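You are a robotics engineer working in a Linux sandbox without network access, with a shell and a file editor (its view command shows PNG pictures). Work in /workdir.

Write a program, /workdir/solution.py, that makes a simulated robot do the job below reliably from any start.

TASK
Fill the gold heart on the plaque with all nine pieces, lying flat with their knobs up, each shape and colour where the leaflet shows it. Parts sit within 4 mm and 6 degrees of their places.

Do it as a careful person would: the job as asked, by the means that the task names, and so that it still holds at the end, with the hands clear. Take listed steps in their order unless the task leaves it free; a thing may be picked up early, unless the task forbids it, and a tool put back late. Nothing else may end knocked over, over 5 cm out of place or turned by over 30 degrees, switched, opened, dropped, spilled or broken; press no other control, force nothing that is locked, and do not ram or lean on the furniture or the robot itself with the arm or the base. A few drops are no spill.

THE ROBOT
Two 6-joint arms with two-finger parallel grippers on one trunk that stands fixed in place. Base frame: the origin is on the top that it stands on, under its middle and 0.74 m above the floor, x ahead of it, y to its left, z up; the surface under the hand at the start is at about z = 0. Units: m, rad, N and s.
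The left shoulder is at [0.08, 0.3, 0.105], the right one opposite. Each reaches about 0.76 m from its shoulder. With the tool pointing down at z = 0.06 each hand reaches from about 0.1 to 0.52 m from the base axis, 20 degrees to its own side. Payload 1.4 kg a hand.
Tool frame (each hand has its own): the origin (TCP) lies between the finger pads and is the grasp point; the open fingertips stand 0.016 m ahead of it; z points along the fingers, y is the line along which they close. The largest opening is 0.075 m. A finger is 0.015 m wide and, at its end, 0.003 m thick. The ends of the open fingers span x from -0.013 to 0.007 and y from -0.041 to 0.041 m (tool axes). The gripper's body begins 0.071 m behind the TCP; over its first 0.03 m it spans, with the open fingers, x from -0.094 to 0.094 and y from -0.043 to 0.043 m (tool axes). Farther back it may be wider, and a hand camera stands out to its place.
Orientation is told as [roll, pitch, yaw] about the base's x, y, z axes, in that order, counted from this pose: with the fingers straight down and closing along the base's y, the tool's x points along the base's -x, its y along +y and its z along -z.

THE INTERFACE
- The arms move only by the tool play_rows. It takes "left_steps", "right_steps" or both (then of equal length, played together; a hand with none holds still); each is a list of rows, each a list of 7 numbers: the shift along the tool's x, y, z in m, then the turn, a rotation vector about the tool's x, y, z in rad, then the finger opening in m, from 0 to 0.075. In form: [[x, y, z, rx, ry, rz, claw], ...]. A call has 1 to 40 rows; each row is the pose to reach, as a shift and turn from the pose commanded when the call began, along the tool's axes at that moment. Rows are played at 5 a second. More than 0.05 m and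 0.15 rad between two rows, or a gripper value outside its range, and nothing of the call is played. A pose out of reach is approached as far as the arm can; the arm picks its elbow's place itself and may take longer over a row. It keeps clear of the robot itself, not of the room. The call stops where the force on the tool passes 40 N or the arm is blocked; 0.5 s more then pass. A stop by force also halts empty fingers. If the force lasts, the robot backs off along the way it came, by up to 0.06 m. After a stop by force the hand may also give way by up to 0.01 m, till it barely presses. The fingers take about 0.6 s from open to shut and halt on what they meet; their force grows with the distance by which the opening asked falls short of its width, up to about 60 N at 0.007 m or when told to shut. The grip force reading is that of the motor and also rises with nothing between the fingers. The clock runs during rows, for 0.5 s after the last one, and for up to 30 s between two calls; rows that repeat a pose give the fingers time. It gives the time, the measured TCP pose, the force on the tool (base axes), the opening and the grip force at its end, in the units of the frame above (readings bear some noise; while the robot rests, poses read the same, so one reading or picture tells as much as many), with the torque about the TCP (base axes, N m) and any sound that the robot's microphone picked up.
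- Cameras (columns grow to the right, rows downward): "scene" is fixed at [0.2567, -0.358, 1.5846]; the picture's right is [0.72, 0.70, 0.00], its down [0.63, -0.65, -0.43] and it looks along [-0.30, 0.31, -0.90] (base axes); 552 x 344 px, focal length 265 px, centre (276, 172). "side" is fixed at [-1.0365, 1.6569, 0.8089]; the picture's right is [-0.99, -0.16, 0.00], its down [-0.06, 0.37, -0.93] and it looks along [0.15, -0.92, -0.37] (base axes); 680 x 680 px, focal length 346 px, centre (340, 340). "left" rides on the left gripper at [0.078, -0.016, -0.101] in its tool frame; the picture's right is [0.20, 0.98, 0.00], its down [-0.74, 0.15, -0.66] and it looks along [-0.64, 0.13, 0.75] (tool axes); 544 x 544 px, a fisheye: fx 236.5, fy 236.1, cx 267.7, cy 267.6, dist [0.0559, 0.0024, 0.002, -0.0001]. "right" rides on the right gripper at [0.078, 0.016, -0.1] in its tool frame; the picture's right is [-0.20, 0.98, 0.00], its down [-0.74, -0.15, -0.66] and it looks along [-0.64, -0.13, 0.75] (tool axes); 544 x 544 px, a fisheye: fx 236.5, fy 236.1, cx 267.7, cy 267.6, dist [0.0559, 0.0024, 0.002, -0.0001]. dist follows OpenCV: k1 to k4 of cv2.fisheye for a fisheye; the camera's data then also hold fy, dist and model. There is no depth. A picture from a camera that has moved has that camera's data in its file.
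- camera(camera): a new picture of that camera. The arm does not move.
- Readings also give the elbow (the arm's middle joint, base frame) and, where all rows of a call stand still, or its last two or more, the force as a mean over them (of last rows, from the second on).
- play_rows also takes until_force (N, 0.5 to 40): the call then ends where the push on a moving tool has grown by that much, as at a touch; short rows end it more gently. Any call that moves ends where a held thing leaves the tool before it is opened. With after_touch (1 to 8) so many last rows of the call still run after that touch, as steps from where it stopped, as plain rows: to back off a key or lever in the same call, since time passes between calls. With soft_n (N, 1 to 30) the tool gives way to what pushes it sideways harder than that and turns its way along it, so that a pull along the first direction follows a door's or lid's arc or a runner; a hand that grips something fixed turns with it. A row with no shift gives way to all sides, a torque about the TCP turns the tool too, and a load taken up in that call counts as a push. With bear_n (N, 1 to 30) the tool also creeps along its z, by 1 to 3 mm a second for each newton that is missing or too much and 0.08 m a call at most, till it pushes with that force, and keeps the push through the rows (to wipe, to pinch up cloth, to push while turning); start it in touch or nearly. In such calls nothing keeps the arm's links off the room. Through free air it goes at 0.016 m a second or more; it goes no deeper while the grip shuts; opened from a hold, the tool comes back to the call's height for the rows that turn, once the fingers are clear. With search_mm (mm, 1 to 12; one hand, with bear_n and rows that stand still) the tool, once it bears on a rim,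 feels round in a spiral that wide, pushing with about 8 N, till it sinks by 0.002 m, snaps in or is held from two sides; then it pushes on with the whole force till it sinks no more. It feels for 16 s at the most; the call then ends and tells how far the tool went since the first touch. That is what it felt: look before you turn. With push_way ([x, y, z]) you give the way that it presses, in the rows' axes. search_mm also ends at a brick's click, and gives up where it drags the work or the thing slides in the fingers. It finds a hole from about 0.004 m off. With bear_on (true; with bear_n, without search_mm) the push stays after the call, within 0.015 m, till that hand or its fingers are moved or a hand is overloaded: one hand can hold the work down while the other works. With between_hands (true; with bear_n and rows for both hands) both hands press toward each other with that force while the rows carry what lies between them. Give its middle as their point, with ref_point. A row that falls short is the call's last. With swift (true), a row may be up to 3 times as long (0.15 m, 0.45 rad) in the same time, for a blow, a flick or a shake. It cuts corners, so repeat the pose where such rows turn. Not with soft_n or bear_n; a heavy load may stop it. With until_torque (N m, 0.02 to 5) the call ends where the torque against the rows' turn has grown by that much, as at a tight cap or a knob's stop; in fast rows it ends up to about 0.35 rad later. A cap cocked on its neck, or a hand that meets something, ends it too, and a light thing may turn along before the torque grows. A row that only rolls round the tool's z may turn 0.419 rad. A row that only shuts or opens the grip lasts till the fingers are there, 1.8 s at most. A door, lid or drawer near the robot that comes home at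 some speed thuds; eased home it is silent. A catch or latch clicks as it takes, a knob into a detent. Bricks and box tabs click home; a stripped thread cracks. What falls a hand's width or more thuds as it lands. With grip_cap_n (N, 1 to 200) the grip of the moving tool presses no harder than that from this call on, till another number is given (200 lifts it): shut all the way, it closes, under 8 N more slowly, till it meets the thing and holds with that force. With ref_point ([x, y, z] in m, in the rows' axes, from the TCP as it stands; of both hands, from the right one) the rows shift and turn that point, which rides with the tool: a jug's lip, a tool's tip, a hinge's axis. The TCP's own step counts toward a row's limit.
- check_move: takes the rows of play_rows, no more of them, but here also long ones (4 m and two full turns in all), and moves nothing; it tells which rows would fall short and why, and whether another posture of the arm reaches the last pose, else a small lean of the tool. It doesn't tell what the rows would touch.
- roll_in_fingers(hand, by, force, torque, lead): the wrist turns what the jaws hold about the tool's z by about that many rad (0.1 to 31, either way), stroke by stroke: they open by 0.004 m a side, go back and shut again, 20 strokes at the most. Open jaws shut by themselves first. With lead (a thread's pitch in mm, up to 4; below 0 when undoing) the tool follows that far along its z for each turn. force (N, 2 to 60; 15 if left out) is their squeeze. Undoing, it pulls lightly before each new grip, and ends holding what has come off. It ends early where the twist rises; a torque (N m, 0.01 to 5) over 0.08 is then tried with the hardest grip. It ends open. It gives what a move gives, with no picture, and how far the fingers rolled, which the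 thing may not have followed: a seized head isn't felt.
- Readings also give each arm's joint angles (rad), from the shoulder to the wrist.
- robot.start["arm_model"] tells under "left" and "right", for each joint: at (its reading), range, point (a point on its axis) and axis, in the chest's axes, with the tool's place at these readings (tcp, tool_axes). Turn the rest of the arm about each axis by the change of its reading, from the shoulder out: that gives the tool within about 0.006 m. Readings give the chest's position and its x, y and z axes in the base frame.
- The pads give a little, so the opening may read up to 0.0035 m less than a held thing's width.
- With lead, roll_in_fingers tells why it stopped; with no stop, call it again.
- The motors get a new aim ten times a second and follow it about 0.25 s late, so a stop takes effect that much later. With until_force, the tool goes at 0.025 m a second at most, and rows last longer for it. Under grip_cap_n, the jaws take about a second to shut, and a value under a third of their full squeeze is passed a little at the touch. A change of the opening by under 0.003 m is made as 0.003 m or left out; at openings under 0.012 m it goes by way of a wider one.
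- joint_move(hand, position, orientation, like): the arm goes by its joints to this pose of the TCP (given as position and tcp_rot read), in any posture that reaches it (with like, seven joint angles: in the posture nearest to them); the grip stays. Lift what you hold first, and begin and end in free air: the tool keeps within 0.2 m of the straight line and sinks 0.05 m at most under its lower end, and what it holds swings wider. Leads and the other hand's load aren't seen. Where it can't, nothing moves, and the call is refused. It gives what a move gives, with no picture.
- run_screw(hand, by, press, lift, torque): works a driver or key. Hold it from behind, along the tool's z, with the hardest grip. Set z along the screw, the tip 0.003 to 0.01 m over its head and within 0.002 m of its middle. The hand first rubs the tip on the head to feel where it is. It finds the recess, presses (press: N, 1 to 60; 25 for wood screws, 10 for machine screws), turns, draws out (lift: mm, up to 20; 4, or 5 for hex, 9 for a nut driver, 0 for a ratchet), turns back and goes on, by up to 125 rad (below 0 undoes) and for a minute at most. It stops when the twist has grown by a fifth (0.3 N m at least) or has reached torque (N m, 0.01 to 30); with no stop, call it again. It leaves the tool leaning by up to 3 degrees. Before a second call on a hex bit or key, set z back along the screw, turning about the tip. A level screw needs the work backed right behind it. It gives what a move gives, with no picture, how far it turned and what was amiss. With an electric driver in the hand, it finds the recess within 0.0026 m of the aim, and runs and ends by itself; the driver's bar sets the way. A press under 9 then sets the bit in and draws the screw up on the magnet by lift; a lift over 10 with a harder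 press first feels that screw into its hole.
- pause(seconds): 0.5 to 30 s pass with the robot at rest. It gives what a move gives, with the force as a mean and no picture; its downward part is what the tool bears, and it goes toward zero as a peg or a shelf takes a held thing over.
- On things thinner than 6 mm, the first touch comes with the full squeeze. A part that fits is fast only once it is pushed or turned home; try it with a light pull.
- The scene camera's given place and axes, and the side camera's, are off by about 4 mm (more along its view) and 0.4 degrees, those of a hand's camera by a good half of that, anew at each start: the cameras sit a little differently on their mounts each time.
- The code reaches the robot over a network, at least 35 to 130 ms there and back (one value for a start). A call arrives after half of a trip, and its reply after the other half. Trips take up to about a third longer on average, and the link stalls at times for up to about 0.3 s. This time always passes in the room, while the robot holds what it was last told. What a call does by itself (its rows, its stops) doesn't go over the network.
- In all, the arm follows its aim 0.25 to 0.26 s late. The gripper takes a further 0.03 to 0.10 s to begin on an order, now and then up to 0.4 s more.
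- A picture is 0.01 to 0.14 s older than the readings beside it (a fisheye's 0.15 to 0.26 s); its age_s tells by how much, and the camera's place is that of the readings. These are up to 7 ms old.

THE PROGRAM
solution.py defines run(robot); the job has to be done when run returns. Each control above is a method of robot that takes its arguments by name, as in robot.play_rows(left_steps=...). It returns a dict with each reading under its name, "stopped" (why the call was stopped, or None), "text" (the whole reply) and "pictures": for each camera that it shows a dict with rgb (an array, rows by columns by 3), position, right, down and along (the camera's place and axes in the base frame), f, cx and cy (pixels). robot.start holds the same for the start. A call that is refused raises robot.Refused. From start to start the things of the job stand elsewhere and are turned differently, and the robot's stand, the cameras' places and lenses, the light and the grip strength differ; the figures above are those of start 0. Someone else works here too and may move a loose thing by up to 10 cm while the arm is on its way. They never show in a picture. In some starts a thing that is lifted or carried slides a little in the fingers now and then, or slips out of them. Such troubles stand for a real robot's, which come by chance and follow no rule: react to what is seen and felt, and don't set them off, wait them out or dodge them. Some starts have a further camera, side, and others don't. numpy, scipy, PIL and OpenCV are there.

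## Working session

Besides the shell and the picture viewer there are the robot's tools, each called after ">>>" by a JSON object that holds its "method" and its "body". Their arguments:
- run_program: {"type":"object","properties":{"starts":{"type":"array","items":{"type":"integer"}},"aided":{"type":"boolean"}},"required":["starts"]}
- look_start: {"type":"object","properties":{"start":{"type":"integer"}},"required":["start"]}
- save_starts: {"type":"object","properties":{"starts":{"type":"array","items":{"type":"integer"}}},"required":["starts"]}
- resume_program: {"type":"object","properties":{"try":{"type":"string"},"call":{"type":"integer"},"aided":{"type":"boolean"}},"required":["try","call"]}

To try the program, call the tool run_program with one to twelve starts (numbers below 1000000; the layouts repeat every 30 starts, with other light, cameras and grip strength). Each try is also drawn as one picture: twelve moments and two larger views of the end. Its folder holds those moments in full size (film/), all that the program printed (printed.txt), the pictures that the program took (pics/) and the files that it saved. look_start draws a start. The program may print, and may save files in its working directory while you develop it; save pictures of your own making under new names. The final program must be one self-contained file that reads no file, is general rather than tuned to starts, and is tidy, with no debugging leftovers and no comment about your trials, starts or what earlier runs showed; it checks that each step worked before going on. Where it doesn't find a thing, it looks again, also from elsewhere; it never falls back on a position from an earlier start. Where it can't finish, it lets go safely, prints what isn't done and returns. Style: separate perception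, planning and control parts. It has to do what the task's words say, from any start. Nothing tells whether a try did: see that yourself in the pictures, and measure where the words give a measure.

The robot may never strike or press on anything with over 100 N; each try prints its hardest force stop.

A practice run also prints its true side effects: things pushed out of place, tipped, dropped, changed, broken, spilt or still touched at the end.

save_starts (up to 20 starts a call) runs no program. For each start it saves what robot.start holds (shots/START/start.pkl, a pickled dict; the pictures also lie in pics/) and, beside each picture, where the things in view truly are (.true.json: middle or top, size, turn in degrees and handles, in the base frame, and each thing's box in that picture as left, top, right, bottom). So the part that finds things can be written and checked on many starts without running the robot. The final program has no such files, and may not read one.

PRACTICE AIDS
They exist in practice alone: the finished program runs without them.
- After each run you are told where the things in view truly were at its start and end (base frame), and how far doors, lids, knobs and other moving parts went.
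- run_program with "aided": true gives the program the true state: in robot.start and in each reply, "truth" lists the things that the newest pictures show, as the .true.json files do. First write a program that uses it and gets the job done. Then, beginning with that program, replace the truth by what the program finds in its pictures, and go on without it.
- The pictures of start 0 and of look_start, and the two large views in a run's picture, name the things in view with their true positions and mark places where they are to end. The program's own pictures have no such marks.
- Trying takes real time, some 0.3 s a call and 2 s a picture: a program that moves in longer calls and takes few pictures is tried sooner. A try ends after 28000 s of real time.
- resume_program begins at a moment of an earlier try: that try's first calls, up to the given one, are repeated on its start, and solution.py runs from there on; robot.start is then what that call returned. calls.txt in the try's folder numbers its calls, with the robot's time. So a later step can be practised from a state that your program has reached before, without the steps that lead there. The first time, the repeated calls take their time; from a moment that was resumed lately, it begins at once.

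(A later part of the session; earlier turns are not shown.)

```bash
cd /workdir; cat src/p2_perception.py
```

```text
# ======================================================================================
# Perception
# ======================================================================================

Fit = namedtuple('Fit', 'pose quality seen')
Marks = namedtuple('Marks', 'view points pixels normals weights counted')
AGAINST_SHADE = 0.25
WORKSPACE = np.array([(0.05, -0.62), (0.64, 0.66)])
LOOSELY = (0.02, 0.02, 0.012, 0.08, 0.08, 0.3)
LEVEL = (0.02, 0.02, 0.012, 0.012, 0.012, 0.3)
CLOSELY = (0.004, 0.004, 0.004, 0.04, 0.04, 0.06)


def chroma(pixels):
    logs = np.log(np.maximum(pixels, 0) + 0.09)
    return logs[..., ::2] - logs[..., 1:2]


def off_colour(ratios, colour):
    """How far these log ratios lie from a colour's range."""
    offset, span = ratios - colour[..., 0, :], colour[..., 1, :] - colour[..., 0, :]
    along = np.clip((offset * span).sum(-1) / (span * span).sum(-1), 0, 1)
    return norm(offset - along[..., None] * span)


def mat_colour(picture):
    """The colour of the mat, which is the bluest of the pale things under the hand."""
    pixels = picture['rgb'][30:230, 110:440].reshape(-1, 3).astype(np.float32)
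    ratios = chroma(pixels)
    pale = (np.abs(ratios - (-0.05, 0.02)) < 0.2).all(1) & (pixels.max(1) < 250) & (pixels.min(1) > 80)
    if pale.sum() < 1500:
        return None
    blueness = ratios[pale, 1] - ratios[pale, 0]
    return np.median(pixels[pale][blueness > np.percentile(blueness, 90) - 0.1], 0)


class View:
    """A picture of a hand camera, balanced on the mat's colour, with the hand itself masked."""

    def __init__(self, picture, grey, tool, mount, opening):
        self.image = (picture['rgb'] / grey).astype(np.float32)
        self.chroma = chroma(cv2.GaussianBlur(self.image, (0, 0), 1.0))
        self.focal, self.centre = np.array([picture['f'], picture['fy']]), np.array([picture['cx'], picture['cy']])
        self.distortion = np.r_[picture['dist'][::-1], 1.0]
        self.tool, self.opening, self.camera = tool, opening, tool @ mount
        self.to_camera = inv(self.camera)
        self.hidden = np.ones(self.image.shape[:2], np.uint8)
        rows, columns = self.hidden.shape
        cv2.circle(self.hidden[3:-3, 3:-3], (columns // 2 - 3, rows // 2 - 3), int(0.505 * rows), 0, -1)
        fingers = [finger_corners(opening, side) for side in (-1, 1)]
        parts = [np.r_[a, b] for sections in fingers for a, b in zip(sections, sections[1:])]
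        body = np.array(list(product((-0.09, 0.012), (-0.052, 0.052), (-0.06, -0.16))))
        self.hidden = self.hiding(apply(tool, points) for points in parts + [body]).hidden
        self._seen, self._likeness = self.hidden == 0, {}

    def hiding(self, bodies):
        """The same view with these convex bodies masked too."""
        view = copy(self)
        view.hidden = self.hidden.copy()
        for points in bodies:
            hull = cv2.convexHull(np.round(self.project(points)).astype(np.int32))
            cv2.fillConvexPoly(view.hidden, hull, 1)
            cv2.polylines(view.hidden, [hull], True, 1, 3)
        return view

    def relative_to(self, frame):
        """The same view for points that are given in that frame."""
        view = copy(self)
        view.camera, view.to_camera = inv(frame) @ self.camera, self.to_camera @ frame
        return view

    def project(self, points):
        local = points @ self.to_camera[:3, :3].T + self.to_camera[:3, 3]
        radius = np.maximum(np.hypot(local[..., 0], local[..., 1]), 1e-9)
        angle = np.minimum(np.arctan2(radius, local[..., 2]), 1.6)
        scale = angle * np.polyval(self.distortion, angle ** 2) / radius
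        return local[..., :2] * scale[..., None] * self.focal + self.centre

    def ray(self, pixel):
        offset = (pixel - self.centre) / self.focal
        radius = angle = max(norm(offset), 1e-9)
        for _ in range(8):
            angle = radius / np.polyval(self.distortion, angle ** 2)
        return self.camera[:3, :3] @ np.r_[offset * np.sin(angle) / radius, np.cos(angle)]

    @staticmethod
    def sample(image, pixels, outside=0):
        pixels = pixels.astype(np.float32)
        flat = pixels.ndim == 2
        pixels = pixels[None] if flat else pixels
        values = cv2.remap(image, pixels[..., 0], pixels[..., 1], cv2.INTER_LINEAR, borderValue=outside)
        return values[0] if flat else values

    def likeness(self, colour):
        """Per pixel, from -0.5 to 0.5, how much it has that colour; 0 where the hand hides the room."""
        if colour not in self._likeness:
            width = 0.11 if colour == 'mat' else 0.19
            value = 1 / (1 + (off_colour(self.chroma, COLOURS[colour]) / width) ** 6) - 0.5
            self._likeness[colour] = (value * self._seen).astype(np.float32)
        return self._likeness[colour]

    def shows(self, points):
        """For each point, whether it is not masked."""
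        return self.sample(self.hidden, self.project(points), 1) == 0

    def across(self, points, tangents, outward):
        """Pixels of edge points, with the unit vectors that cross the edge outward in the picture."""
        pixels = self.project(points)
        along = self.project(points + 1e-4 * tangents) - pixels
        normals = along[:, ::-1] * (1, -1) / np.maximum(norm(along), 1e-12)[:, None]
        flipped = ((self.project(points + 1e-4 * outward) - pixels) * normals).sum(1) < 0
        return pixels, np.where(flipped[:, None], -normals, normals)

    def profiles(self, pixels, normals, steps):
        """Colours on lines across an edge, and their change from step to step."""
        grid = pixels[:, None] + steps[:, None] * normals[:, None]
        along = (normals[:, ::-1] * (1, -1))[:, None]
        colours = sum(self.sample(self.image, grid + k * along) for k in (-1.2, 0, 1.2)) / 3
        change = colours[:, 7:-5] - colours[:, 5:-7] + 0.7 * (colours[:, 8:-4] - colours[:, 4:-8])
        return grid, colours[:, 1:-11], change


def best_peaks(strength, merit, steps):
    """For each profile, the place and merit of its best peak of strength."""
    peak = np.zeros(strength.shape, bool)
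    peak[:, 1:-1] = (strength[:, 1:-1] >= strength[:, :-2]) & (strength[:, 1:-1] > strength[:, 2:])
    merit = merit * peak
    rows, best = np.arange(len(merit)), np.clip(merit.argmax(1), 1, len(steps) - 2)
    before, top, after = (strength[rows, best + k] for k in (-1, 0, 1))
    nudge = 0.25 * (before - after) / np.minimum(before - 2 * top + after, -1e-6)
    return steps[best] + np.clip(nudge, -0.25, 0.25), merit[rows, best]


def trace(view, edges, placed, reach, clear, creases=True):
    """Looks for each edge point within `reach` pixels of where the pose puts it.

    Where a wall stands `clear` of other things, the outline is taken from the change of hue, which
    shading doesn't disturb, and the wall's upper edge is a second mark. Elsewhere that edge is the only one.
    """
    rotation, feet = placed[:3, :3], edges.points - edges.drop[:, None] * Z
    tops, normals = view.across(apply(placed, edges.points), np.cross(Z, edges.normals) @ rotation.T,
                                edges.normals @ rotation.T)
    wall = ((view.project(apply(placed, feet)) - tops) * normals).sum(1)
    clear = np.broadcast_to(clear, wall.shape)
    index = np.r_[np.arange(len(wall)), np.flatnonzero(clear & (wall > max(3, reach)) & creases)]
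    first, wall, clear, normals = np.arange(len(index)) < len(wall), wall[index], clear[index], normals[index]
    points = np.where((first & clear & (wall > 0))[:, None], feet[index], edges.points[index])
    pixels, steps = view.project(apply(placed, points)), np.arange(-reach - 3, reach + 3.01, 0.5)
    grid, inner, change = view.profiles(pixels, normals, steps)
    free = view.sample(view.hidden, grid, 1) == 0
    alike = np.exp(-0.5 * (off_colour(chroma(inner), edges.colour[index, None]) / 0.12) ** 2)
    own = (inner * alike[..., None] ** 4).sum(1, keepdims=True) + 1e-9
    whole, hue = norm(change), norm(np.cross(change, own)) / norm(own)
    by_hue = first & clear & (wall > -0.5) & (wall < reach + 2)
    strength = np.where(by_hue[:, None], 1.6 * hue, whole)
    contrast = strength / (norm(inner) + 0.3)
    merit = np.minimum(contrast, 0.25) * (contrast > 0.05) * free[:, 6:-6] * free[:, 2:-10]
    merit *= alike * np.exp(-0.5 * (steps[6:-6] / reach) ** 2)
    into_shade = np.where((wall[:, None] < 1.5) | (change.sum(2) < 0), 1, AGAINST_SHADE)
    merit *= np.where(clear[:, None], first[:, None] | (hue < 0.25 * whole), into_shade)
    offsets, merit = best_peaks(strength, merit, steps[6:-6])
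    weights = (merit > 0.015) * np.where(~first | ~clear & (wall > 0.2) & (wall < 2.5), 0.3, 1.0)
    middle = len(steps) // 2
    return Marks(view, points, pixels + offsets[:, None] * normals, normals, weights,
                 first & free[:, middle] & free[:, middle - 4])


def misses_of(traces, placed):
    return np.concatenate([((marks.view.project(apply(placed, marks.points)) - marks.pixels) * marks.normals).sum(-1)
                           for marks in traces], -1)


def align(traces, placed, prior, spread, noise, frame=np.eye(4)):
    """Moves a pose till its points lie on the marks. `spread` is the prior's doubt along the axes of a frame on it."""
    stiffness, back = 1 / np.square(spread), inv(frame)
    nudges = frame @ np.array([np.eye(4)] + [twist(1e-5 * e) for e in np.eye(6)]) @ back
    weights = np.concatenate([marks.weights for marks in traces])
    for step in range(4):
        misses = misses_of(traces, placed @ nudges)
        slope = (misses[1:] - misses[0]) / 1e-5
        scale = max(0.5, noise / (3 + step))
        weighted = slope * weights / (1 + (misses[0] / scale) ** 2) ** 2 / scale ** 2
        pull = weighted @ misses[0] + stiffness * untwist(back @ inv(prior) @ placed @ frame)
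        placed = placed @ frame @ twist(-np.linalg.solve(weighted @ slope.T + np.diag(stiffness), pull)) @ back
    return placed


def hit_counts(traces, placed, tolerance=0.8):
    """How many of the marks that should show lie on the model, and how many should show."""
    weights, counted = joined([(marks.weights, marks.counted) for marks in traces])
    return ((np.abs(misses_of(traces, placed)) < tolerance) & (weights > 0) & counted).sum(), max(counted.sum(), 1)


def refine(views, piece, guess, spread, reaches, clear=True, frame=np.eye(4)):
    """Fits a piece to the pictures, given a guess that is `spread` uncertain."""
    placed = guess
    for reach in reaches:
        plates = [trace(view.hiding([apply(placed, KNOB)]), piece.edges, placed, reach, clear) for view in views]
        knobs = [trace(view, KNOB_EDGES, placed, reach, True, False) for view in views]
        placed = align(plates + knobs, placed, guess, spread, reach, frame)
    hits, shown = hit_counts(plates, placed, 0.8 if np.all(clear) else 1.2)
    return Fit(placed, hits / shown, hits / len(piece.edges.points) / len(views))


def match(view, thing, plane, reach, step, yaws):
    """The score and pose of the best match of the thing's colour patch within `reach` on a plane."""
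    inner = int(thing.radius / step) + 4
    outer = inner + int(reach / step)
    axis = np.arange(-outer, outer + 1) * step
    grid = np.stack(np.broadcast_arrays(axis, axis[:, None], 0.7 * PLATE), -1)
    top = view.sample(view.likeness(thing.colour), view.project(grid @ plane[:3, :3].T + plane[:3, 3]))
    best = (-1.0, plane)
    for yaw in yaws:
        kernel = np.zeros((2 * inner + 1,) * 2, np.float32)
        for points, sign in ((thing.inside, 1), (thing.outside, -1)):
            cells = np.round(points @ turn(2, yaw)[:2, :2].T / step).astype(int) + inner
            np.add.at(kernel, (cells[:, 1], cells[:, 0]), sign / len(points))
        _, score, _, cell = cv2.minMaxLoc(cv2.matchTemplate(top, kernel, cv2.TM_CCORR))
        if score > best[0]:
            best = (score, plane @ planar(*((np.array(cell) + inner - outer) * step), 0, yaw))
    return best


def all_yaws(thing, step=0.13):
    period = 2 * np.pi / thing.symmetry
    return np.linspace(0, period, int(period / step), endpoint=False)


def plaque_edges(placed_pieces):
    """The plaque's edges, less the stretches of the rim that pieces (posed in its frame) lie against."""
    keep = np.ones(len(PLAQUE.edges.points), bool)
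    for piece, placed in placed_pieces.items():
        keep &= piece.distance(apply(inv(placed), PLAQUE.edges.points)) > 0.006
    return Edges(*(column[keep] for column in PLAQUE.edges))


def find_plaque(view, expected, contents):
    """The plaque's pose: near where it is expected, else anywhere in the picture."""
    def searches():
        if expected is not None:
            yield expected
            yield match(view, PLAQUE, expected, 0.03, 0.002, (-0.08, 0, 0.08))[1]
        yield match(view, PLAQUE, shift(0.35, 0.05, FLOOR), 0.36, 0.004, all_yaws(PLAQUE, 0.1))[1]

    edges = plaque_edges(contents)
    for guess in searches():
        placed, masked = guess, view.hiding(apply(guess @ content, KNOB) for content in contents.values())
        for reach in (12, 8, 5, 3, 2):
            traces = [trace(masked, edges, placed, reach, False)]
            placed = align(traces, placed, guess, LOOSELY, reach)
        hits, shown = hit_counts(traces, placed)
        if hits > max(0.6 * shown, 0.25 * len(edges.points)) and tilt_of(placed) < 0.2:
            return placed
    return None


def knob_shows(view, piece, placed):
    """Whether bare wood, not the piece's colour or the mat, shows where the knob's top should be."""
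    top = apply(placed, KNOB[KNOB[:, 2] > PLATE] * (0.55, 0.55, 1))
    free = view.shows(top)
    if free.sum() < 4:
        return True
    seen = view.sample(view.chroma, view.project(top))[free]
    wood = off_colour(seen, COLOURS['wood'])
    return ((wood < off_colour(seen, COLOURS[piece.colour])) & (wood < 0.3)).mean() > 0.6


def patch_agreement(view, piece, placed):
    """From -1 to 1, how well the piece's colour fills its outline in the picture and ends there."""
    view = view.hiding([apply(placed, KNOB)])
    inside = at_height(np.r_[piece.inside, 0.6 * piece.inside], PLATE)
    groups = [apply(placed, points) for points in (inside, at_height(piece.outside, 0), at_height(piece.outside, PLATE))]
    filled, low, high = (view.sample(view.likeness(piece.colour), view.project(points)) > 0 for points in groups)
    within, around = view.shows(groups[0]), view.shows(groups[1]) & view.shows(groups[2])
    return filled[within].mean() - (low & high)[around].mean() if within.any() and around.any() else -1.0


def patches(view, piece, plaque):
    """Places where patches of the piece's colour and of about its size lie, with the height of what is under them."""
    count, _, stats, centres = cv2.connectedComponentsWithStats((view.likeness(piece.colour) > 0).astype(np.uint8))
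    for area, centre in zip(stats[1:count, cv2.CC_STAT_AREA], centres[1:count]):
        ray = view.ray(centre)
        if area < 40 or ray[2] > -0.45:
            continue
        for height in (FLOOR + PLATE / 2, MAT_TOP):
            distance = (height + PLATE - view.camera[2, 3]) / ray[2]
            point = view.camera[:3, 3] + distance * ray
            if plaque is not None and np.abs(apply(inv(plaque), point[None])[0, :2]).max() < PLAQUE_HALF:
                break
        share = area * (distance / view.focal[0]) ** 2 / -ray[2] / piece.area
        if 0.25 < share < 4 and (WORKSPACE[0] < point[:2]).all() and (point[:2] < WORKSPACE[1]).all():
            yield shift(point[0], point[1], height)


def refit(view, scene, piece, guess, spread, reaches):
    """Fits a piece that lies among the things of the scene."""
    if scene.plaque is None or scene.plaque_gap(guess[None, :3, 3])[0] > 0.02:
        return refine([view], piece, guess, spread, reaches)
    on_plaque = inv(scene.plaque) @ guess
    clear = scene.clear_walls(piece, levelled(on_plaque, 0) if on_plaque[2, 3] < RIM else on_plaque)
    knobs = [apply(scene.plaque @ placed, KNOB) for other, placed in scene.seated.items() if other is not piece]
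    return refine([view.hiding(knobs)], piece, guess, spread, reaches, clear)


def find_piece(view, scene, piece, expected=None):
    """The fit of a piece that lies knob up, level or leaning: where expected, else anywhere in the picture."""
    def fits(guesses, share, spread=LOOSELY):
        rough = [refit(view, scene, piece, guess, spread, (7, 5, 3)) for guess in guesses]
        fine = [refit(view, scene, piece, fit.pose, spread, (3, 2)) for fit in rough if fit.quality > 0.4]
        fine = [fit._replace(quality=fit.quality * patch_agreement(view, piece, fit.pose)) for fit in fine]
        return [fit for fit in fine if fit.quality > 0.62 and fit.seen > share and -0.012 < fit.pose[2, 3] < 0.05
                and knob_shows(view, piece, fit.pose)]

    def leaning(spot):
        planes = [spot @ turn(2, way) @ turn(0, lean) @ turn(2, -way) for lean in (0.25, 0.5)
                  for way in np.arange(8) * np.pi / 4]
        matches = sorted((match(view, piece, plane, 0.02, 0.002, all_yaws(piece)) for plane in planes),
                         key=lambda m: -m[0])
        return [placed for _, placed in matches[:6]]

    def near(guess, share):
        return fits([levelled(guess, guess[2, 3])], share, LEVEL) + fits([guess], share)

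    found = near(expected, 0.4) if expected is not None else []
    if not any(fit.quality > 0.85 for fit in found):
        for spot in patches(view, piece, scene.plaque):
            score, guess = match(view, piece, spot, 0.025, 0.0015, all_yaws(piece))
            if score > 0.35:
                level = near(guess, 0.55)
                found += level if any(fit.quality > 0.85 for fit in level) else level + fits(leaning(spot), 0.62)
    return max(found, key=lambda fit: fit.quality - 0.35 * tilt_of(fit.pose), default=None)


def between_pads(grip):
    """The nearest grip that has the knob flat between the pads, and in it a frame on the knob with y along theirs."""
    axis = grip[:3, 2] * (1, 0, 1) / np.hypot(grip[0, 2], grip[2, 2])
    frame = pose(np.c_[np.cross(Y, axis), Y, axis], apply(grip, 0.7 * KNOB_TOP * Z[None])[0] * (1, 0, 1))
    local = shift(0, 0, 0.7 * KNOB_TOP) @ turn(2, yaw_of(inv(grip) @ frame))
    return frame @ inv(local), local


def find_held(view, piece, grip, doubt):
    """The fit of the piece that hangs in the fingers, or None; `doubt` scales how far it may be from that grip."""
    grip, frame = between_pads(grip)
    expected, spread = view.tool @ grip, np.array([0.002, 0, 0.001, 0, 0.015, 0.05]) * doubt + (0, 4e-4, 0, 0.006, 0, 0)

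    def guesses():
        yield expected, spread
        for pitch in (0, -0.25, 0.25, -0.5, 0.5):
            swung = expected @ frame @ turn(1, pitch) @ inv(frame)
            matched = match(view, piece, swung, 0.012, 0.0015, np.arange(-5, 6) * 0.1)[1]
            yield view.tool @ between_pads(inv(view.tool) @ matched)[0], (0.005, 4e-4, 0.005, 0.006, 0.2, 0.2)

    best = None
    for guess, spread in guesses():
        fit = refine([view], piece, guess, spread, (6, 4, 3, 2, 2), frame=between_pads(inv(view.tool) @ guess)[1])
        if fit.seen > 0.3 and fit.quality > (best.quality + 0.03 if best else 0.65):
            best = fit
            if fit.quality > 0.88:
                break
    return best


def in_plain_view(view, piece, placed):
    sight = placed[:3, 3] - view.camera[:3, 3]
    return norm(sight) < 0.3 and sight[2] < -0.6 * norm(sight) and view.shows(apply(placed, piece.body * 1.2)).mean() > 0.95


def at_rest(placed):
    """A measured pose, set level if it is nearly so."""
    return levelled(placed, placed[2, 3]) if tilt_of(placed) < 0.06 else placed


def find_mat(views):
    """The middle of the mat, which lies square to the robot, or None."""
    step = 0.004
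    xs, ys = np.arange(0.0, 0.72, step), np.arange(-0.66, 0.72, step)
    grid = np.stack(np.broadcast_arrays(xs, ys[:, None], MAT_TOP), -1)
    top = np.zeros(grid.shape[:2], np.float32)
    for view in views:
        steep = norm(grid[..., :2] - view.camera[:2, 3]) < 1.8 * view.camera[2, 3]
        top += steep * view.sample(view.likeness('mat'), view.project(grid))
    size = np.round(2 * MAT_HALF[::-1] / step).astype(int)
    scores = cv2.matchTemplate(np.sign(top) + 0.3, np.ones(size, np.float32), cv2.TM_CCORR)
    _, score, _, cell = cv2.minMaxLoc(scores)
    return np.array([xs[cell[0]], ys[cell[1]]]) + MAT_HALF - step / 2 if score > 0.3 * size.prod() else None


def find_fingers(view):
    """How far the open fingers stand from where the view's mount puts them, in the tool frame."""
    points, tangents, outward = [], [], []
    t = np.linspace(0.15, 0.85, 6)[:, None]
    for side in (-1, 1):
        corners = finger_corners(view.opening, side)
        runs = [(corners[k, c], corners[k + 1, c], way * side * Y) for k in range(3) for c, way in ((1, 1), (3, -1))]
        for start, end, way in runs + [(0.7 * corners[0, 0] + 0.3 * corners[0, 1], corners[0, 1], Z)]:
            points.append(start + t * (end - start))
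            tangents += [(end - start) / norm(end - start)] * len(t)
            outward += [way] * len(t)
    points, rotation, placed = np.concatenate(points), view.tool[:3, :3], view.tool
    for reach in (12, 8, 5, 3, 2):
        pixels, normals = view.across(apply(placed, points), tangents @ rotation.T, outward @ rotation.T)
        steps = np.arange(-reach - 3, reach + 3.01, 0.5)
        _, inner, change = view.profiles(pixels, normals, steps)
        strength = change.sum(2)
        merit = strength * (inner.mean(2) < 0.65) * (off_colour(chroma(inner), COLOURS['white']) < 0.3)
        offsets, merit = best_peaks(strength, merit, steps[6:-6])
        marks = Marks(view, points, pixels + offsets[:, None] * normals, normals, merit > 0.15, merit > -np.inf)
        placed = align([marks], placed, view.tool, (0.004,) * 3 + (1e-4,) * 3, reach)
    hits, shown = hit_counts([marks], placed)
    return untwist(inv(view.tool) @ placed)[:3] if hits > 0.55 * shown else None


def update_plaque(scene, view):
    """Gives the plaque's pose as this view has it, or None."""
    plaque = find_plaque(view, scene.plaque, scene.seated)
    if plaque is not None:
        scene.plaque = levelled(plaque, FLOOR)
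    return plaque


def update_loose(scene, view, pieces):
    """Notes the pieces that show, and forgets those that are no longer where they were."""
    for piece in pieces:
        if piece not in scene.seated:
            known = piece in scene.loose
            near = known and in_plain_view(view, piece, scene.loose[piece])
            fit = find_piece(view, scene, piece, scene.loose[piece] if near else None)
            if fit and (near or not known or in_plain_view(view, piece, fit.pose)):
                scene.loose[piece] = at_rest(fit.pose)
            elif near:
                scene.forget(piece)


def measure_in_heart(views, scene, piece):
    """The fit of a seated piece in several views, all relative to the plaque."""
    knobs = [apply(placed, KNOB) for other, placed in scene.seated.items() if other is not piece]
    views, placed = [view.hiding(knobs) for view in views], scene.seated[piece]
    clear = scene.clear_walls(piece, placed)
    fits = [refine(views, piece, placed, LOOSELY, reaches, clear) for reaches in ((4, 3, 2, 2), (9, 7, 5, 3, 2, 2))]
    return max(fits, key=lambda fit: fit.seen)
```

```bash
cd /workdir; cat src/p3_planning.py
```

```text
# ======================================================================================
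# Planning
# ======================================================================================

Transfer = namedtuple('Transfer', 'side grasp spot cost')
AZIMUTH, SHOULDER, ELBOW, PITCH, SWING, ROLL = range(6)
LEAST_SLACK, LEAST_ELBOW = 0.04, 0.25
PAD = np.array([-0.001, 0.0, 0.008])    # the point between the pads that goes on the knob's axis
TIP_GAP = 0.003                         # between the fingertips and the plate
PICK_OPENING, RELEASE_OPENING = 0.028, 0.022
ENTRY_TILT, ENTRY_PLAY = 0.17, 0.0035   # of a piece that enters the heart corner first
CARRY_HEIGHT = 0.062                    # of a piece's underside
GRASP_YAWS, GRASP_LEANS = np.radians(np.arange(0, 360, 15)), np.radians([-32, -24, -16, -8, 0, 10, 20])


class Kinematics:
    """One arm. Its joints count from a pose with all links upright and the tool along them."""

    def __init__(self, start, side):
        model, real = start['arm_model'][side], [0, 1, 3, 4, 5, 6]
        points, axes = np.array(model['point'])[real] + start['chest position'], np.array(model['axis'])[real]
        tool = pose(np.array(model['tool_axes']).T, np.add(model['tcp'], start['chest position']))
        wrist = points[4] + axes[4] * ((points[3] - points[4]) @ axes[4])
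        self.base = points[0, :2]
        self.shoulder = norm(points[1, :2] - self.base), points[1, 2]
        self.links = norm(np.diff([*points[1:4], wrist], axis=0))
        self.hand = shift(*-apply(inv(tool), wrist[None])[0])
        joints = self.joints(tool)
        spins = self.jacobian(joints, tool)[3:].T @ tool[:3, :3].T
        ends = np.array(model['range'])[real] - np.array(model['at'])[real, None]
        self.low, self.high = np.sort(joints[:, None] + np.sign((spins * axes).sum(1))[:, None] * ends).T

    def tool(self, joints):
        q = np.moveaxis(joints, -1, 0)
        result = shift(*self.base, 0) @ turn(2, q[AZIMUTH]) @ shift(self.shoulder[0], 0, self.shoulder[1])
        for angle, link in zip(q[SHOULDER:SWING], self.links):
            result = result @ turn(1, angle) @ shift(0, 0, link)
        return result @ turn(0, q[SWING]) @ turn(2, q[ROLL]) @ self.hand

    def joints(self, tool):
        """The joints for a tool pose or an array of them; beyond the reach, the elbow comes out straight."""
        wrist = tool @ inv(self.hand)
        offset = wrist[..., :2, 3] - self.base
        azimuth = np.arctan2(offset[..., 1], offset[..., 0])
        r = turn(2, -azimuth) @ wrist
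        pitch = np.arctan2(r[..., 0, 2], r[..., 2, 2]) % (2 * np.pi)
        upper, fore, last = self.links
        out = norm(offset) - self.shoulder[0] - last * np.sin(pitch)
        up = wrist[..., 2, 3] - self.shoulder[1] - last * np.cos(pitch)
        elbow = np.arccos(np.clip((out ** 2 + up ** 2 - upper ** 2 - fore ** 2) / (2 * upper * fore), -1, 1))
        shoulder = np.arctan2(out, up) - np.arctan2(fore * np.sin(elbow), upper + fore * np.cos(elbow))
        return np.stack([azimuth, shoulder, elbow, pitch - shoulder - elbow,
                         -np.arcsin(np.clip(r[..., 1, 2], -1, 1)), np.arctan2(r[..., 1, 0], r[..., 1, 1])], -1)

    def jacobian(self, joints, frame):
        """How a frame that rides with the tool moves, in its own axes, for each joint."""
        grip = inv(self.tool(joints)) @ frame
        return np.array([untwist(inv(frame) @ t @ grip) for t in self.tool(joints + 1e-5 * np.eye(6))]).T / 1e-5

    def loads(self, joints):
        """Each joint's friction against its usual one: the shoulder's grows with the arm's lever."""
        lever = np.sin(np.cumsum(joints[..., SHOULDER:PITCH], -1)) @ self.links[:2]
        return np.where(np.arange(6) == SHOULDER, np.maximum(lever / 0.4, 0.4)[..., None], 1.0)

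    def slack(self, joints):
        """How far the joints are from the nearest end of a range."""
        return np.minimum(np.minimum(joints - self.low, self.high - joints).min(-1), joints[..., ELBOW] - LEAST_ELBOW)

    def sweep(self, start, end, t):
        """Tool poses between two sets of joints: the wrist swings round the base, and what is level stays so."""
        ends = np.array([start, end])
        tools = self.tool(ends)
        radius = norm((tools @ inv(self.hand))[:, :2, 3] - self.base)
        headings = ends[:, AZIMUTH] - ends[:, ROLL]
        first, last = turn(2, -headings) @ tools
        lean = Rotation.from_matrix(first[:3, :3].T @ last[:3, :3]).as_rotvec()
        azimuth, radius, heading, height = (a + t * (b - a) for a, b in
                                            (ends[:, AZIMUTH], radius, headings, tools[:, 2, 3]))
        result = turn(2, heading)
        result[:, :3, :3] = result[:, :3, :3] @ first[:3, :3] @ Rotation.from_rotvec(t[:, None] * lean).as_matrix()
        result[:, :2, 3] = self.base + radius[:, None] * np.c_[np.cos(azimuth), np.sin(azimuth)]
        result = result @ self.hand
        result[:, 2, 3] = height
        return result


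def grasp_pose(yaw, lean):
    """The tool's pose in a piece's frame, holding the knob."""
    tips = FINGER[0, 1:3] - PAD[0]
    depth = (FINGER[0, 0] - PAD[2]) * np.cos(lean) + np.maximum(*(-x * np.sin(lean) for x in tips))
    return turn(2, yaw) @ shift(0, 0, PLATE + TIP_GAP + depth) @ turn(1, lean) @ TOOL_DOWN @ shift(*-PAD)


def raised(tool, height):
    return shift(0, 0, height) @ tool


def post_gap(arm, points):
    """For each set of points, how near it comes to the arm's own foot or to the trunk."""
    return np.minimum(norm(points[..., :2] - arm.kinematics.base) - 0.06, norm(points[..., :2]) - 0.07).min(-1)


def tipped(corner, forward, height, tilt):
    """A piece's pose against its place, with that corner so far forward and up, and the rest tilted up behind it."""
    return corner.frame @ shift(forward, 0, height) @ turn(1, tilt) @ inv(corner.frame)


def pose_costs(arm, scene, piece, placed, grasps, opening=PICK_OPENING):
    """How awkward it is for an arm to hold a piece there with each grasp; infinite where it can't."""
    tools = placed @ grasps
    joints = arm.joints_for(tools)
    lifted = arm.joints_for(raised(tools, np.maximum(CARRY_HEIGHT - placed[..., 2, 3], 0.02)))
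    slack = np.minimum(arm.kinematics.slack(joints), arm.kinematics.slack(lifted))
    fits = slack > LEAST_SLACK
    costs = np.full(fits.shape, np.inf)
    if fits.any():
        points = apply(tools[fits], hand_points(opening))
        room = np.minimum(scene.clearance(points, piece), scene.leaflet_gap(points).min(-1) - 0.006)
        room = np.minimum(room, 0.3 * post_gap(arm, points))
        strains = [np.maximum(1.0 - joints[fits][:, ELBOW], 0) / 0.5, tilt_of(tools[fits] @ TOOL_DOWN) / 0.4,
                   np.maximum(0.007 - room, 0) / 0.003, np.maximum(0.25 - slack[fits], 0) / 0.1,
                   joints[fits][:, ROLL] / 2.2]
        costs[fits] = np.where(room > 0, np.square(strains).sum(0), np.inf)
    return costs


def seating_costs(arm, scene, piece, grasps, corner):
    """The same for putting a piece into the heart with that corner first."""
    slot = scene.plaque @ piece.slot
    entry = slot @ tipped(corner, -corner.mitre * ENTRY_PLAY, RIM / 2, ENTRY_TILT)
    return (1.5 * pose_costs(arm, scene, piece, slot, grasps, RELEASE_OPENING)
            + 0.7 * pose_costs(arm, scene, piece, entry, grasps, 2 * KNOB_RADIUS))


def same_looks(piece):
    return turn(2, 2 * np.pi * np.arange(piece.symmetry) / piece.symmetry)


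def plan_transfer(arms, scene, piece, shunned=()):
    """The next move of a loose piece: into the heart (spot None), or to a spot from where that is easier."""
    start = scene.loose[piece]
    grasps = grasp_pose(GRASP_YAWS[:, None], GRASP_LEANS)
    picks = {side: pose_costs(arm, scene, piece, start, grasps) for side, arm in arms.items()}
    for side, tool in shunned:
        moves = inv(tool) @ start @ grasps
        picks[side] += 5 * ((norm(moves[..., :3, 3]) < 0.03) & (np.trace(moves, axis1=-2, axis2=-1) > 3.85))
    places = {side: seating_costs(arm, scene, piece, same_looks(piece)[:, None, None] @ grasps, piece.corners[0]).min(0)
              for side, arm in arms.items()}

    def best(side, costs, spot):
        index = np.unravel_index(costs.argmin(), costs.shape)
        return Transfer(side, grasps[index], spot, costs[index])

    plans = [best(side, picks[side] + places[side], None) for side in arms]
    detour = 4.0
    if min(plan.cost for plan in plans) > detour + min(costs.min() for costs in places.values()):
        count = len(GRASP_YAWS)
        turned = (np.arange(count)[:, None] + np.arange(count)) % count
        spots = scene.free_spots(piece)
        rests = {side: pose_costs(arm, scene, piece, shift(*spots.T)[:, None, None], grasps)[:, turned]
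                 for side, arm in arms.items()}
        onward = np.min([(rests[side] + places[side]).min((2, 3)) for side in arms], 0)
        distance = norm(spots[:, :2] - scene.plaque[:2, 3])[:, None]
        onward = np.minimum(onward, 40 + 40 * distance) + 3 * distance + detour
        for side in arms if len(spots) else ():
            totals = (rests[side] + picks[side]).min((2, 3)) + onward
            spot, yaw = np.unravel_index(totals.argmin(), totals.shape)
            plans.append(best(side, rests[side][spot, yaw] + picks[side] + onward[spot, yaw],
                              planar(*spots[spot], GRASP_YAWS[yaw])))
    plan = min(plans, key=lambda plan: plan.cost)
    return plan if np.isfinite(plan.cost) else None


def nearest_rest(arm, scene):
    """The nearest pose on the mat in which an arm can lay its piece down, or None."""
    here = arm.carried()
    spots = shift(*scene.free_spots(arm.piece).T)[:, None] @ turn(2, GRASP_YAWS)
    costs = pose_costs(arm, scene, arm.piece, spots, inv(arm.grip)) + 10 * norm(spots[..., :2, 3] - here[:2, 3])
    return spots[np.unravel_index(costs.argmin(), costs.shape)] if np.isfinite(costs).any() else None


def overview(arm, outward):
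    """A high tool pose near the arm's foot that looks over the table, turned that far toward the arm's own side."""
    azimuth = outward * np.sign(arm.kinematics.base[1])
    return planar(*arm.kinematics.base, 0, azimuth) @ shift(0.26, 0, 0.2) @ turn(1, -0.5) @ TOOL_DOWN


def viewpoint(arm, scene, target, distance, heading=0.0):
    """A tool pose whose camera sees the target clear of the fingers, as steeply as the arm allows; or None."""
    outward = np.subtract(target[:2], arm.kinematics.base)
    bearing = np.arctan2(outward[1], outward[0])
    leans, turns = np.meshgrid(np.arange(0, 0.75, 0.05), heading * np.linspace(1, 0, 5))
    tools = turn(2, bearing) @ turn(1, -leans.ravel()) @ turn(2, turns.ravel()) @ TOOL_DOWN
    sight = tools[:, :3, :3] @ np.array([-np.sin(0.25), 0, np.cos(0.25)])
    tools = shift(*(target - distance * sight).T) @ tools @ shift(*-arm.mount[:3, 3])
    points = apply(tools, hand_points(OPEN))
    joints = arm.joints_for(tools)
    fits = (arm.kinematics.slack(joints) > 0.08) & (joints[:, ELBOW] > 0.6) & (points[..., 2].min(1) > 0.065)
    fits &= (scene.leaflet_gap(points).min(1) > 0.03) & (post_gap(arm, points) > 0.01)
    return tools[fits.argmax()] if fits.any() else None


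def calibrate(arms, sightings):
    """Sets the arms' joint zeros so that all sightings show one level plaque at its known height."""
    def misses(x):
        plaque = inv(planar(x[12], x[13], FLOOR, x[14]))
        zeros = dict(zip(arms, x[:12].reshape(2, 6)))
        poses = [plaque @ arms[side].kinematics.tool(joints + zeros[side]) @ seen for side, joints, seen in sightings]
        noise = (0.002, 0.002, 0.001, 0.004, 0.004, 0.01)
        return np.concatenate([untwist(placed) / noise for placed in poses] + [x[:12] / 0.035])

    side, joints, seen = sightings[-1]
    last = arms[side].kinematics.tool(joints) @ seen
    x = np.r_[np.zeros(12), last[:2, 3], yaw_of(last)]
    for loss in ('soft_l1', 'cauchy'):
        x = least_squares(misses, x, loss=loss, f_scale=2.0, x_scale=0.01).x
    for arm, zeros in zip(arms.values(), x[:12].reshape(2, 6)):
        arm.zeros = zeros
```

```bash
cd /workdir; cat src/p4_control.py; cat src/dev.py
```

```text
# ======================================================================================
# Control
# ======================================================================================

Shot = namedtuple('Shot', 'picture joints opening')
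FRICTION = np.array([0.0055, 0.024, 0.014, 0.011, 0.011, 0.011])     # by how much each joint trails its command
BACK_OFF = np.array([0.007, -0.018, -0.014, 0.014, 0.012, 0.016])


class Halted(Exception):
    """An arm did not play all its rows."""


class Arm:
    """Moves an arm so that its joints, and not just their commands, end where they should."""

    def __init__(self, robot, side, scene):
        self.robot, self.side, self.scene = robot, side, scene
        self.kinematics = Kinematics(robot.start, side)
        self._read(robot.start)
        self.command, self.opening = self.joints, OPEN
        self.zeros = np.zeros(6)
        self.lag = np.c_[np.zeros(6), FRICTION]     # per joint: steady offset and friction
        self.lag_doubt = np.square(FRICTION)[:, None, None] * np.diag([0.16, 0.015])
        picture = robot.start['pictures'][side]
        axes = Rotation.from_matrix(np.array([picture['right'], picture['down'], picture['along']]).T).as_matrix()
        self.mount = inv(self.tool()) @ pose(axes, picture['position'])
        self.grey = mat_colour(picture)
        self.piece = self.grip = None               # what it holds, and that piece's pose in the tool frame

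    def _read(self, reply):
        rotation = Rotation.from_euler('xyz', reply[self.side + '_tcp_rot']).as_matrix()
        self.joints = self.kinematics.joints(pose(rotation, reply[self.side + '_position']) @ TOOL_DOWN)
        self.width = reply[self.side + '_gripper_width']

    def tool(self, joints=None):
        return self.kinematics.tool((self.joints if joints is None else joints) + self.zeros)

    def joints_for(self, tool):
        return self.kinematics.joints(tool) - self.zeros

    def carried(self, joints=None):
        return self.tool(joints) @ self.grip

    def outline(self):
        """Points on the hand and its load, in the tool frame."""
        points = hand_points(self.opening)
        return np.r_[points, apply(self.grip, self.piece.body)] if self.piece else points

    def shoot(self):
        shot = Shot(self.robot.camera(camera=self.side)['pictures'][self.side], self.joints, self.width)
        if self.grey is None:
            self.grey = mat_colour(shot.picture)
        return shot

    def view(self, shot=None):
        shot = shot or self.shoot()
        grey = np.full(3, 170.0) if self.grey is None else self.grey
        return View(shot.picture, grey, self.tool(shot.joints), self.mount, shot.opening)

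    def _play(self, commands):
        steps = []
        for start, end in zip([self.command, *commands], commands):
            move = untwist(inv(self.kinematics.tool(start)) @ self.kinematics.tool(end))
            count = int(max(norm(move[:3]) / 0.04, norm(move[3:]) / 0.135, np.abs(end - start).max() / 0.25)) + 1
            steps += list(np.linspace(start, end, count + 1)[1:])
        for first in range(0, len(steps), 40):
            batch = np.array(steps[first:first + 40])
            moves = inv(self.kinematics.tool(self.command)) @ self.kinematics.tool(batch)
            rows = [[*untwist(move).tolist(), self.opening] for move in moves]
            reply = self.robot.play_rows(**{self.side + '_steps': rows})
            self._read(reply)
            self.command = batch[-1]
            trouble = reply['stopped'] or next((reply[key] for key in reply if 'out of reach' in key), None)
            if trouble:
                self.command = self.joints - self.lag[:, 0]
                self.lag_doubt[:, 0, 0] += np.square(0.3 * FRICTION)
                raise Halted(f'{self.side} arm: {trouble}')

    def follow(self, path, free=True):
        """Leads each moving joint by its friction. In free air, it learns from where the joints came to rest."""
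        path = np.array(path)
        steps = np.diff(np.r_[[self.joints], path], axis=0)
        ways = np.clip(steps / 0.0003, -1, 1)
        commands = path + self.kinematics.loads(path) * (ways * self.lag[:, 1] - self.lag[:, 0])
        commands = np.clip(commands, self.kinematics.low + 0.01, self.kinematics.high - 0.01)
        commands[:, ELBOW] = np.maximum(commands[:, ELBOW], 0.1)
        start = self.joints
        self._play([*commands, commands[-1], commands[-1]])
        self.lag_doubt += (np.square(FRICTION)[:, None, None] * np.diag([0.05, 0.002])
                           * min(norm(self.joints - start) + 0.02, 1))
        if free:
            last_run = np.abs((steps * np.cumprod((ways * ways[-1] > 0)[::-1], 0)[::-1]).sum(0))
            for joint in np.flatnonzero((last_run > 0.7 * FRICTION) & (np.abs(ways[-1]) == 1)):
                self._learn(joint, ways[-1, joint])

    def _learn(self, joint, way):
        effect, doubt = np.array([1, -way]) * self.kinematics.loads(self.joints)[joint], self.lag_doubt[joint]
        gain = doubt @ effect / (effect @ doubt @ effect + (0.3 * FRICTION[joint]) ** 2)
        self.lag[joint] += gain * (self.joints[joint] - self.command[joint] - effect @ self.lag[joint])
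        self.lag[joint, 1] = np.clip(self.lag[joint, 1], 0.7 * FRICTION[joint], 1.5 * FRICTION[joint])
        doubt -= np.outer(gain, effect @ doubt)

    def _leg(self, start, end, pace):
        """Joints along the way from one pose to the next, kept off the leaflet."""
        tools = self.kinematics.tool(np.array([start, end]))
        span = max(norm(tools[1, :3, 3] - tools[0, :3, 3]) / pace, np.abs(end - start).max() / (4 * pace))
        t = np.linspace(0, 1, int(span) + 3)
        tools = self.kinematics.sweep(start + self.zeros, end + self.zeros, t + 0.4 * t * (1 - t) * (2 * t - 1))
        gap = self.scene.leaflet_gap(apply(tools, self.outline())).min(1)
        wanted = np.minimum(0.03, min(gap[0], gap[-1]) + 0.2 * np.minimum(t, 1 - t))
        return list(self.joints_for(shift(-1.2 * np.maximum(wanted - gap, 0), 0, 0) @ tools)[1:])

    def glide(self, tools, pace=0.008, free=True):
        """Goes through these tool poses at `pace` metres a row."""
        ends = [self.joints] + [self.joints_for(tool) for tool in tools]
        self.follow([q for start, end in zip(ends, ends[1:]) for q in self._leg(start, end, pace)], free)

    def travel(self, goal):
        """Rises till the hand and its load clear all knobs, and crosses to the goal; an empty hand opens up there."""
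        def cleared(tool):
            lowest = apply(tool, self.outline())[:, 2].min()
            return raised(tool, max(CARRY_HEIGHT - lowest, 0))

        if not self.piece and self.opening < OPEN:
            self.glide([raised(cleared(self.tool()), 0.004)], 0.012)
            self.opening = OPEN
        stops = [self.tool(), cleared(self.tool()), cleared(goal)]
        stops = [stop for last, stop in zip(stops, stops[1:]) if np.abs(stop - last).max() > 0.004]
        if stops and np.abs(stops[-1] - goal).max() <= 0.004:
            stops.pop()
        self.glide(stops + [goal], 0.025)

    def settle(self, goal):
        """Backs the joints off and brings them to the goal, always from the same side."""
        self.follow([(self.joints + goal + BACK_OFF) / 2] + [goal + share * BACK_OFF for share in (1, 0.66, 0.33, 0)])

    def shoulder_arc(self, joints, height):
        """The joints after the shoulder alone has raised the tool by that much."""
        result = joints.copy()
        goal = self.tool(joints)[2, 3] + height
        for _ in range(3):
            position = self.tool(result)[:3, 3]
            lever = norm(position[:2] - self.kinematics.base) - self.kinematics.shoulder[0]
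            result[SHOULDER] += (position[2] - goal) / lever
        return result

    def dip(self, height, rows):
        """Raises or lowers the tool with the shoulder alone, which keeps it truest to its line."""
        self.follow(np.linspace(self.joints, self.shoulder_arc(self.joints, height), rows + 1)[1:], free=False)

    def set_fingers(self, opening):
        """Relaxes the joints where they stand, and opens or shuts the fingers."""
        self.opening = opening
        self.follow([self.joints] * 3, free=False)

    def holds_knob(self):
        return 2 * KNOB_RADIUS - 0.005 < self.width < 2 * KNOB_RADIUS + 0.003 and self.opening == 0




# ---------------------------------------------------------------- development hooks
import pickle, time, traceback, base64, zlib
np.set_printoptions(precision=1, suppress=True, linewidth=220)
LOG = dict(shots=[], moves=[], events=[], marks={})
STATE = dict(calls=0, truth=None, time=0, job=None)
BY = {p.name: p for p in PIECES}
RESUME = None
EXPERIMENT = None


class Spy:
    def __init__(self, robot):
        self._robot, self.start, self.Refused = robot, robot.start, robot.Refused

    def __getattr__(self, name):
        def call(**kw):
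            reply = getattr(self._robot, name)(**kw)
            STATE['calls'] += 1
            STATE['time'] = reply.get('time_s', STATE['time'])
            if reply.get('truth'):
                STATE['truth'] = reply['truth']
            if reply.get('stopped'):
                note('STOPPED', reply['text'][:300].replace('\n', ' | '))
            return reply
        return call


def note(*words):
    print(f"[{STATE['calls']} p{len(LOG['shots'])} {STATE['time']:.0f}s]", *[round(float(w), 2) if isinstance(w, float) else w for w in words])


def named(d):
    return {p.name: t for p, t in d.items()}


def snapshot(job):
    s = job.scene
    arms = {}
    for side, arm in job.arms.items():
        arms[side] = {k: v for k, v in vars(arm).items() if k not in ('robot', 'scene', 'kinematics', 'piece')}
        arms[side].update(kinematics=vars(arm.kinematics), piece=arm.piece and arm.piece.name)
    return pickle.dumps(dict(arms=arms, parked=job.parked, shunned=named(job.shunned), mat=s.mat, plaque=s.plaque,
                             loose=named(s.loose), seated=named(s.seated), last_seen=named(s.last_seen)))


def restore(robot, data):
    d = pickle.loads(data)
    job = Job.__new__(Job)
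    s = job.scene = Scene()
    s.mat, s.plaque = d['mat'], d['plaque']
    s.loose, s.seated, s.last_seen, job.shunned = ({BY[n]: t for n, t in d[k].items()} for k in ('loose', 'seated', 'last_seen', 'shunned'))
    job.parked, job.arms = d['parked'], {}
    for side, a in d['arms'].items():
        arm = job.arms[side] = Arm.__new__(Arm)
        vars(arm).update(a)
        arm.kinematics = Kinematics.__new__(Kinematics)
        vars(arm.kinematics).update(a['kinematics'])
        arm.robot, arm.scene, arm.piece = robot, s, a['piece'] and BY[a['piece']]
    return job


def marked(name):
    inner = getattr(Job, name)

    def method(self, *a, **k):
        LOG['marks'][STATE['calls']] = snapshot(self)
        return inner(self, *a, **k)
    setattr(Job, name, method)


for _name in ('advance', 'insert', 'inspect', 'seat'):
    marked(_name)
_shoot, _follow = Arm.shoot, Arm.follow


def shoot(self):
    shot = _shoot(self)
    picture = dict(shot.picture)
    del picture['rgb']
    scene = self.scene
    LOG['shots'].append(dict(side=self.side, picture=picture, joints=shot.joints, opening=shot.opening, zeros=self.zeros, mount=self.mount,
                             grey=self.grey, truth=STATE['truth'], call=STATE['calls'], plaque=scene.plaque, mat=scene.mat,
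                             loose=named(scene.loose), seated=named(scene.seated), piece=self.piece and self.piece.name, grip=self.grip))
    return shot


def follow(self, path, free=True):
    start, lag = self.joints, self.lag.copy()
    try:
        _follow(self, path, free)
    finally:
        LOG['moves'].append(dict(side=self.side, start=start, path=np.array(path), command=self.command, end=self.joints, lag=lag, free=free,
                                 call=STATE['calls'], width=self.width, opening=self.opening))


Arm.shoot, Arm.follow = shoot, follow


def run(robot):
    began = time.time()
    if RESUME:
        STATE['calls'] = RESUME[0]
        job = restore(Spy(robot), zlib.decompress(base64.b64decode(RESUME[1])))
    else:
        job = Job(Spy(robot))
    try:
        EXPERIMENT(job) if EXPERIMENT else job.run()
    except Exception:
        print(traceback.format_exc())
    note('zeros', [arm.zeros * 1e3 for arm in job.arms.values()], 'real', time.time() - began, 'cpu', time.process_time())
    LOG['kin'] = {side: vars(arm.kinematics) for side, arm in job.arms.items()}
    pickle.dump(LOG, open('log.pkl', 'wb'))
```

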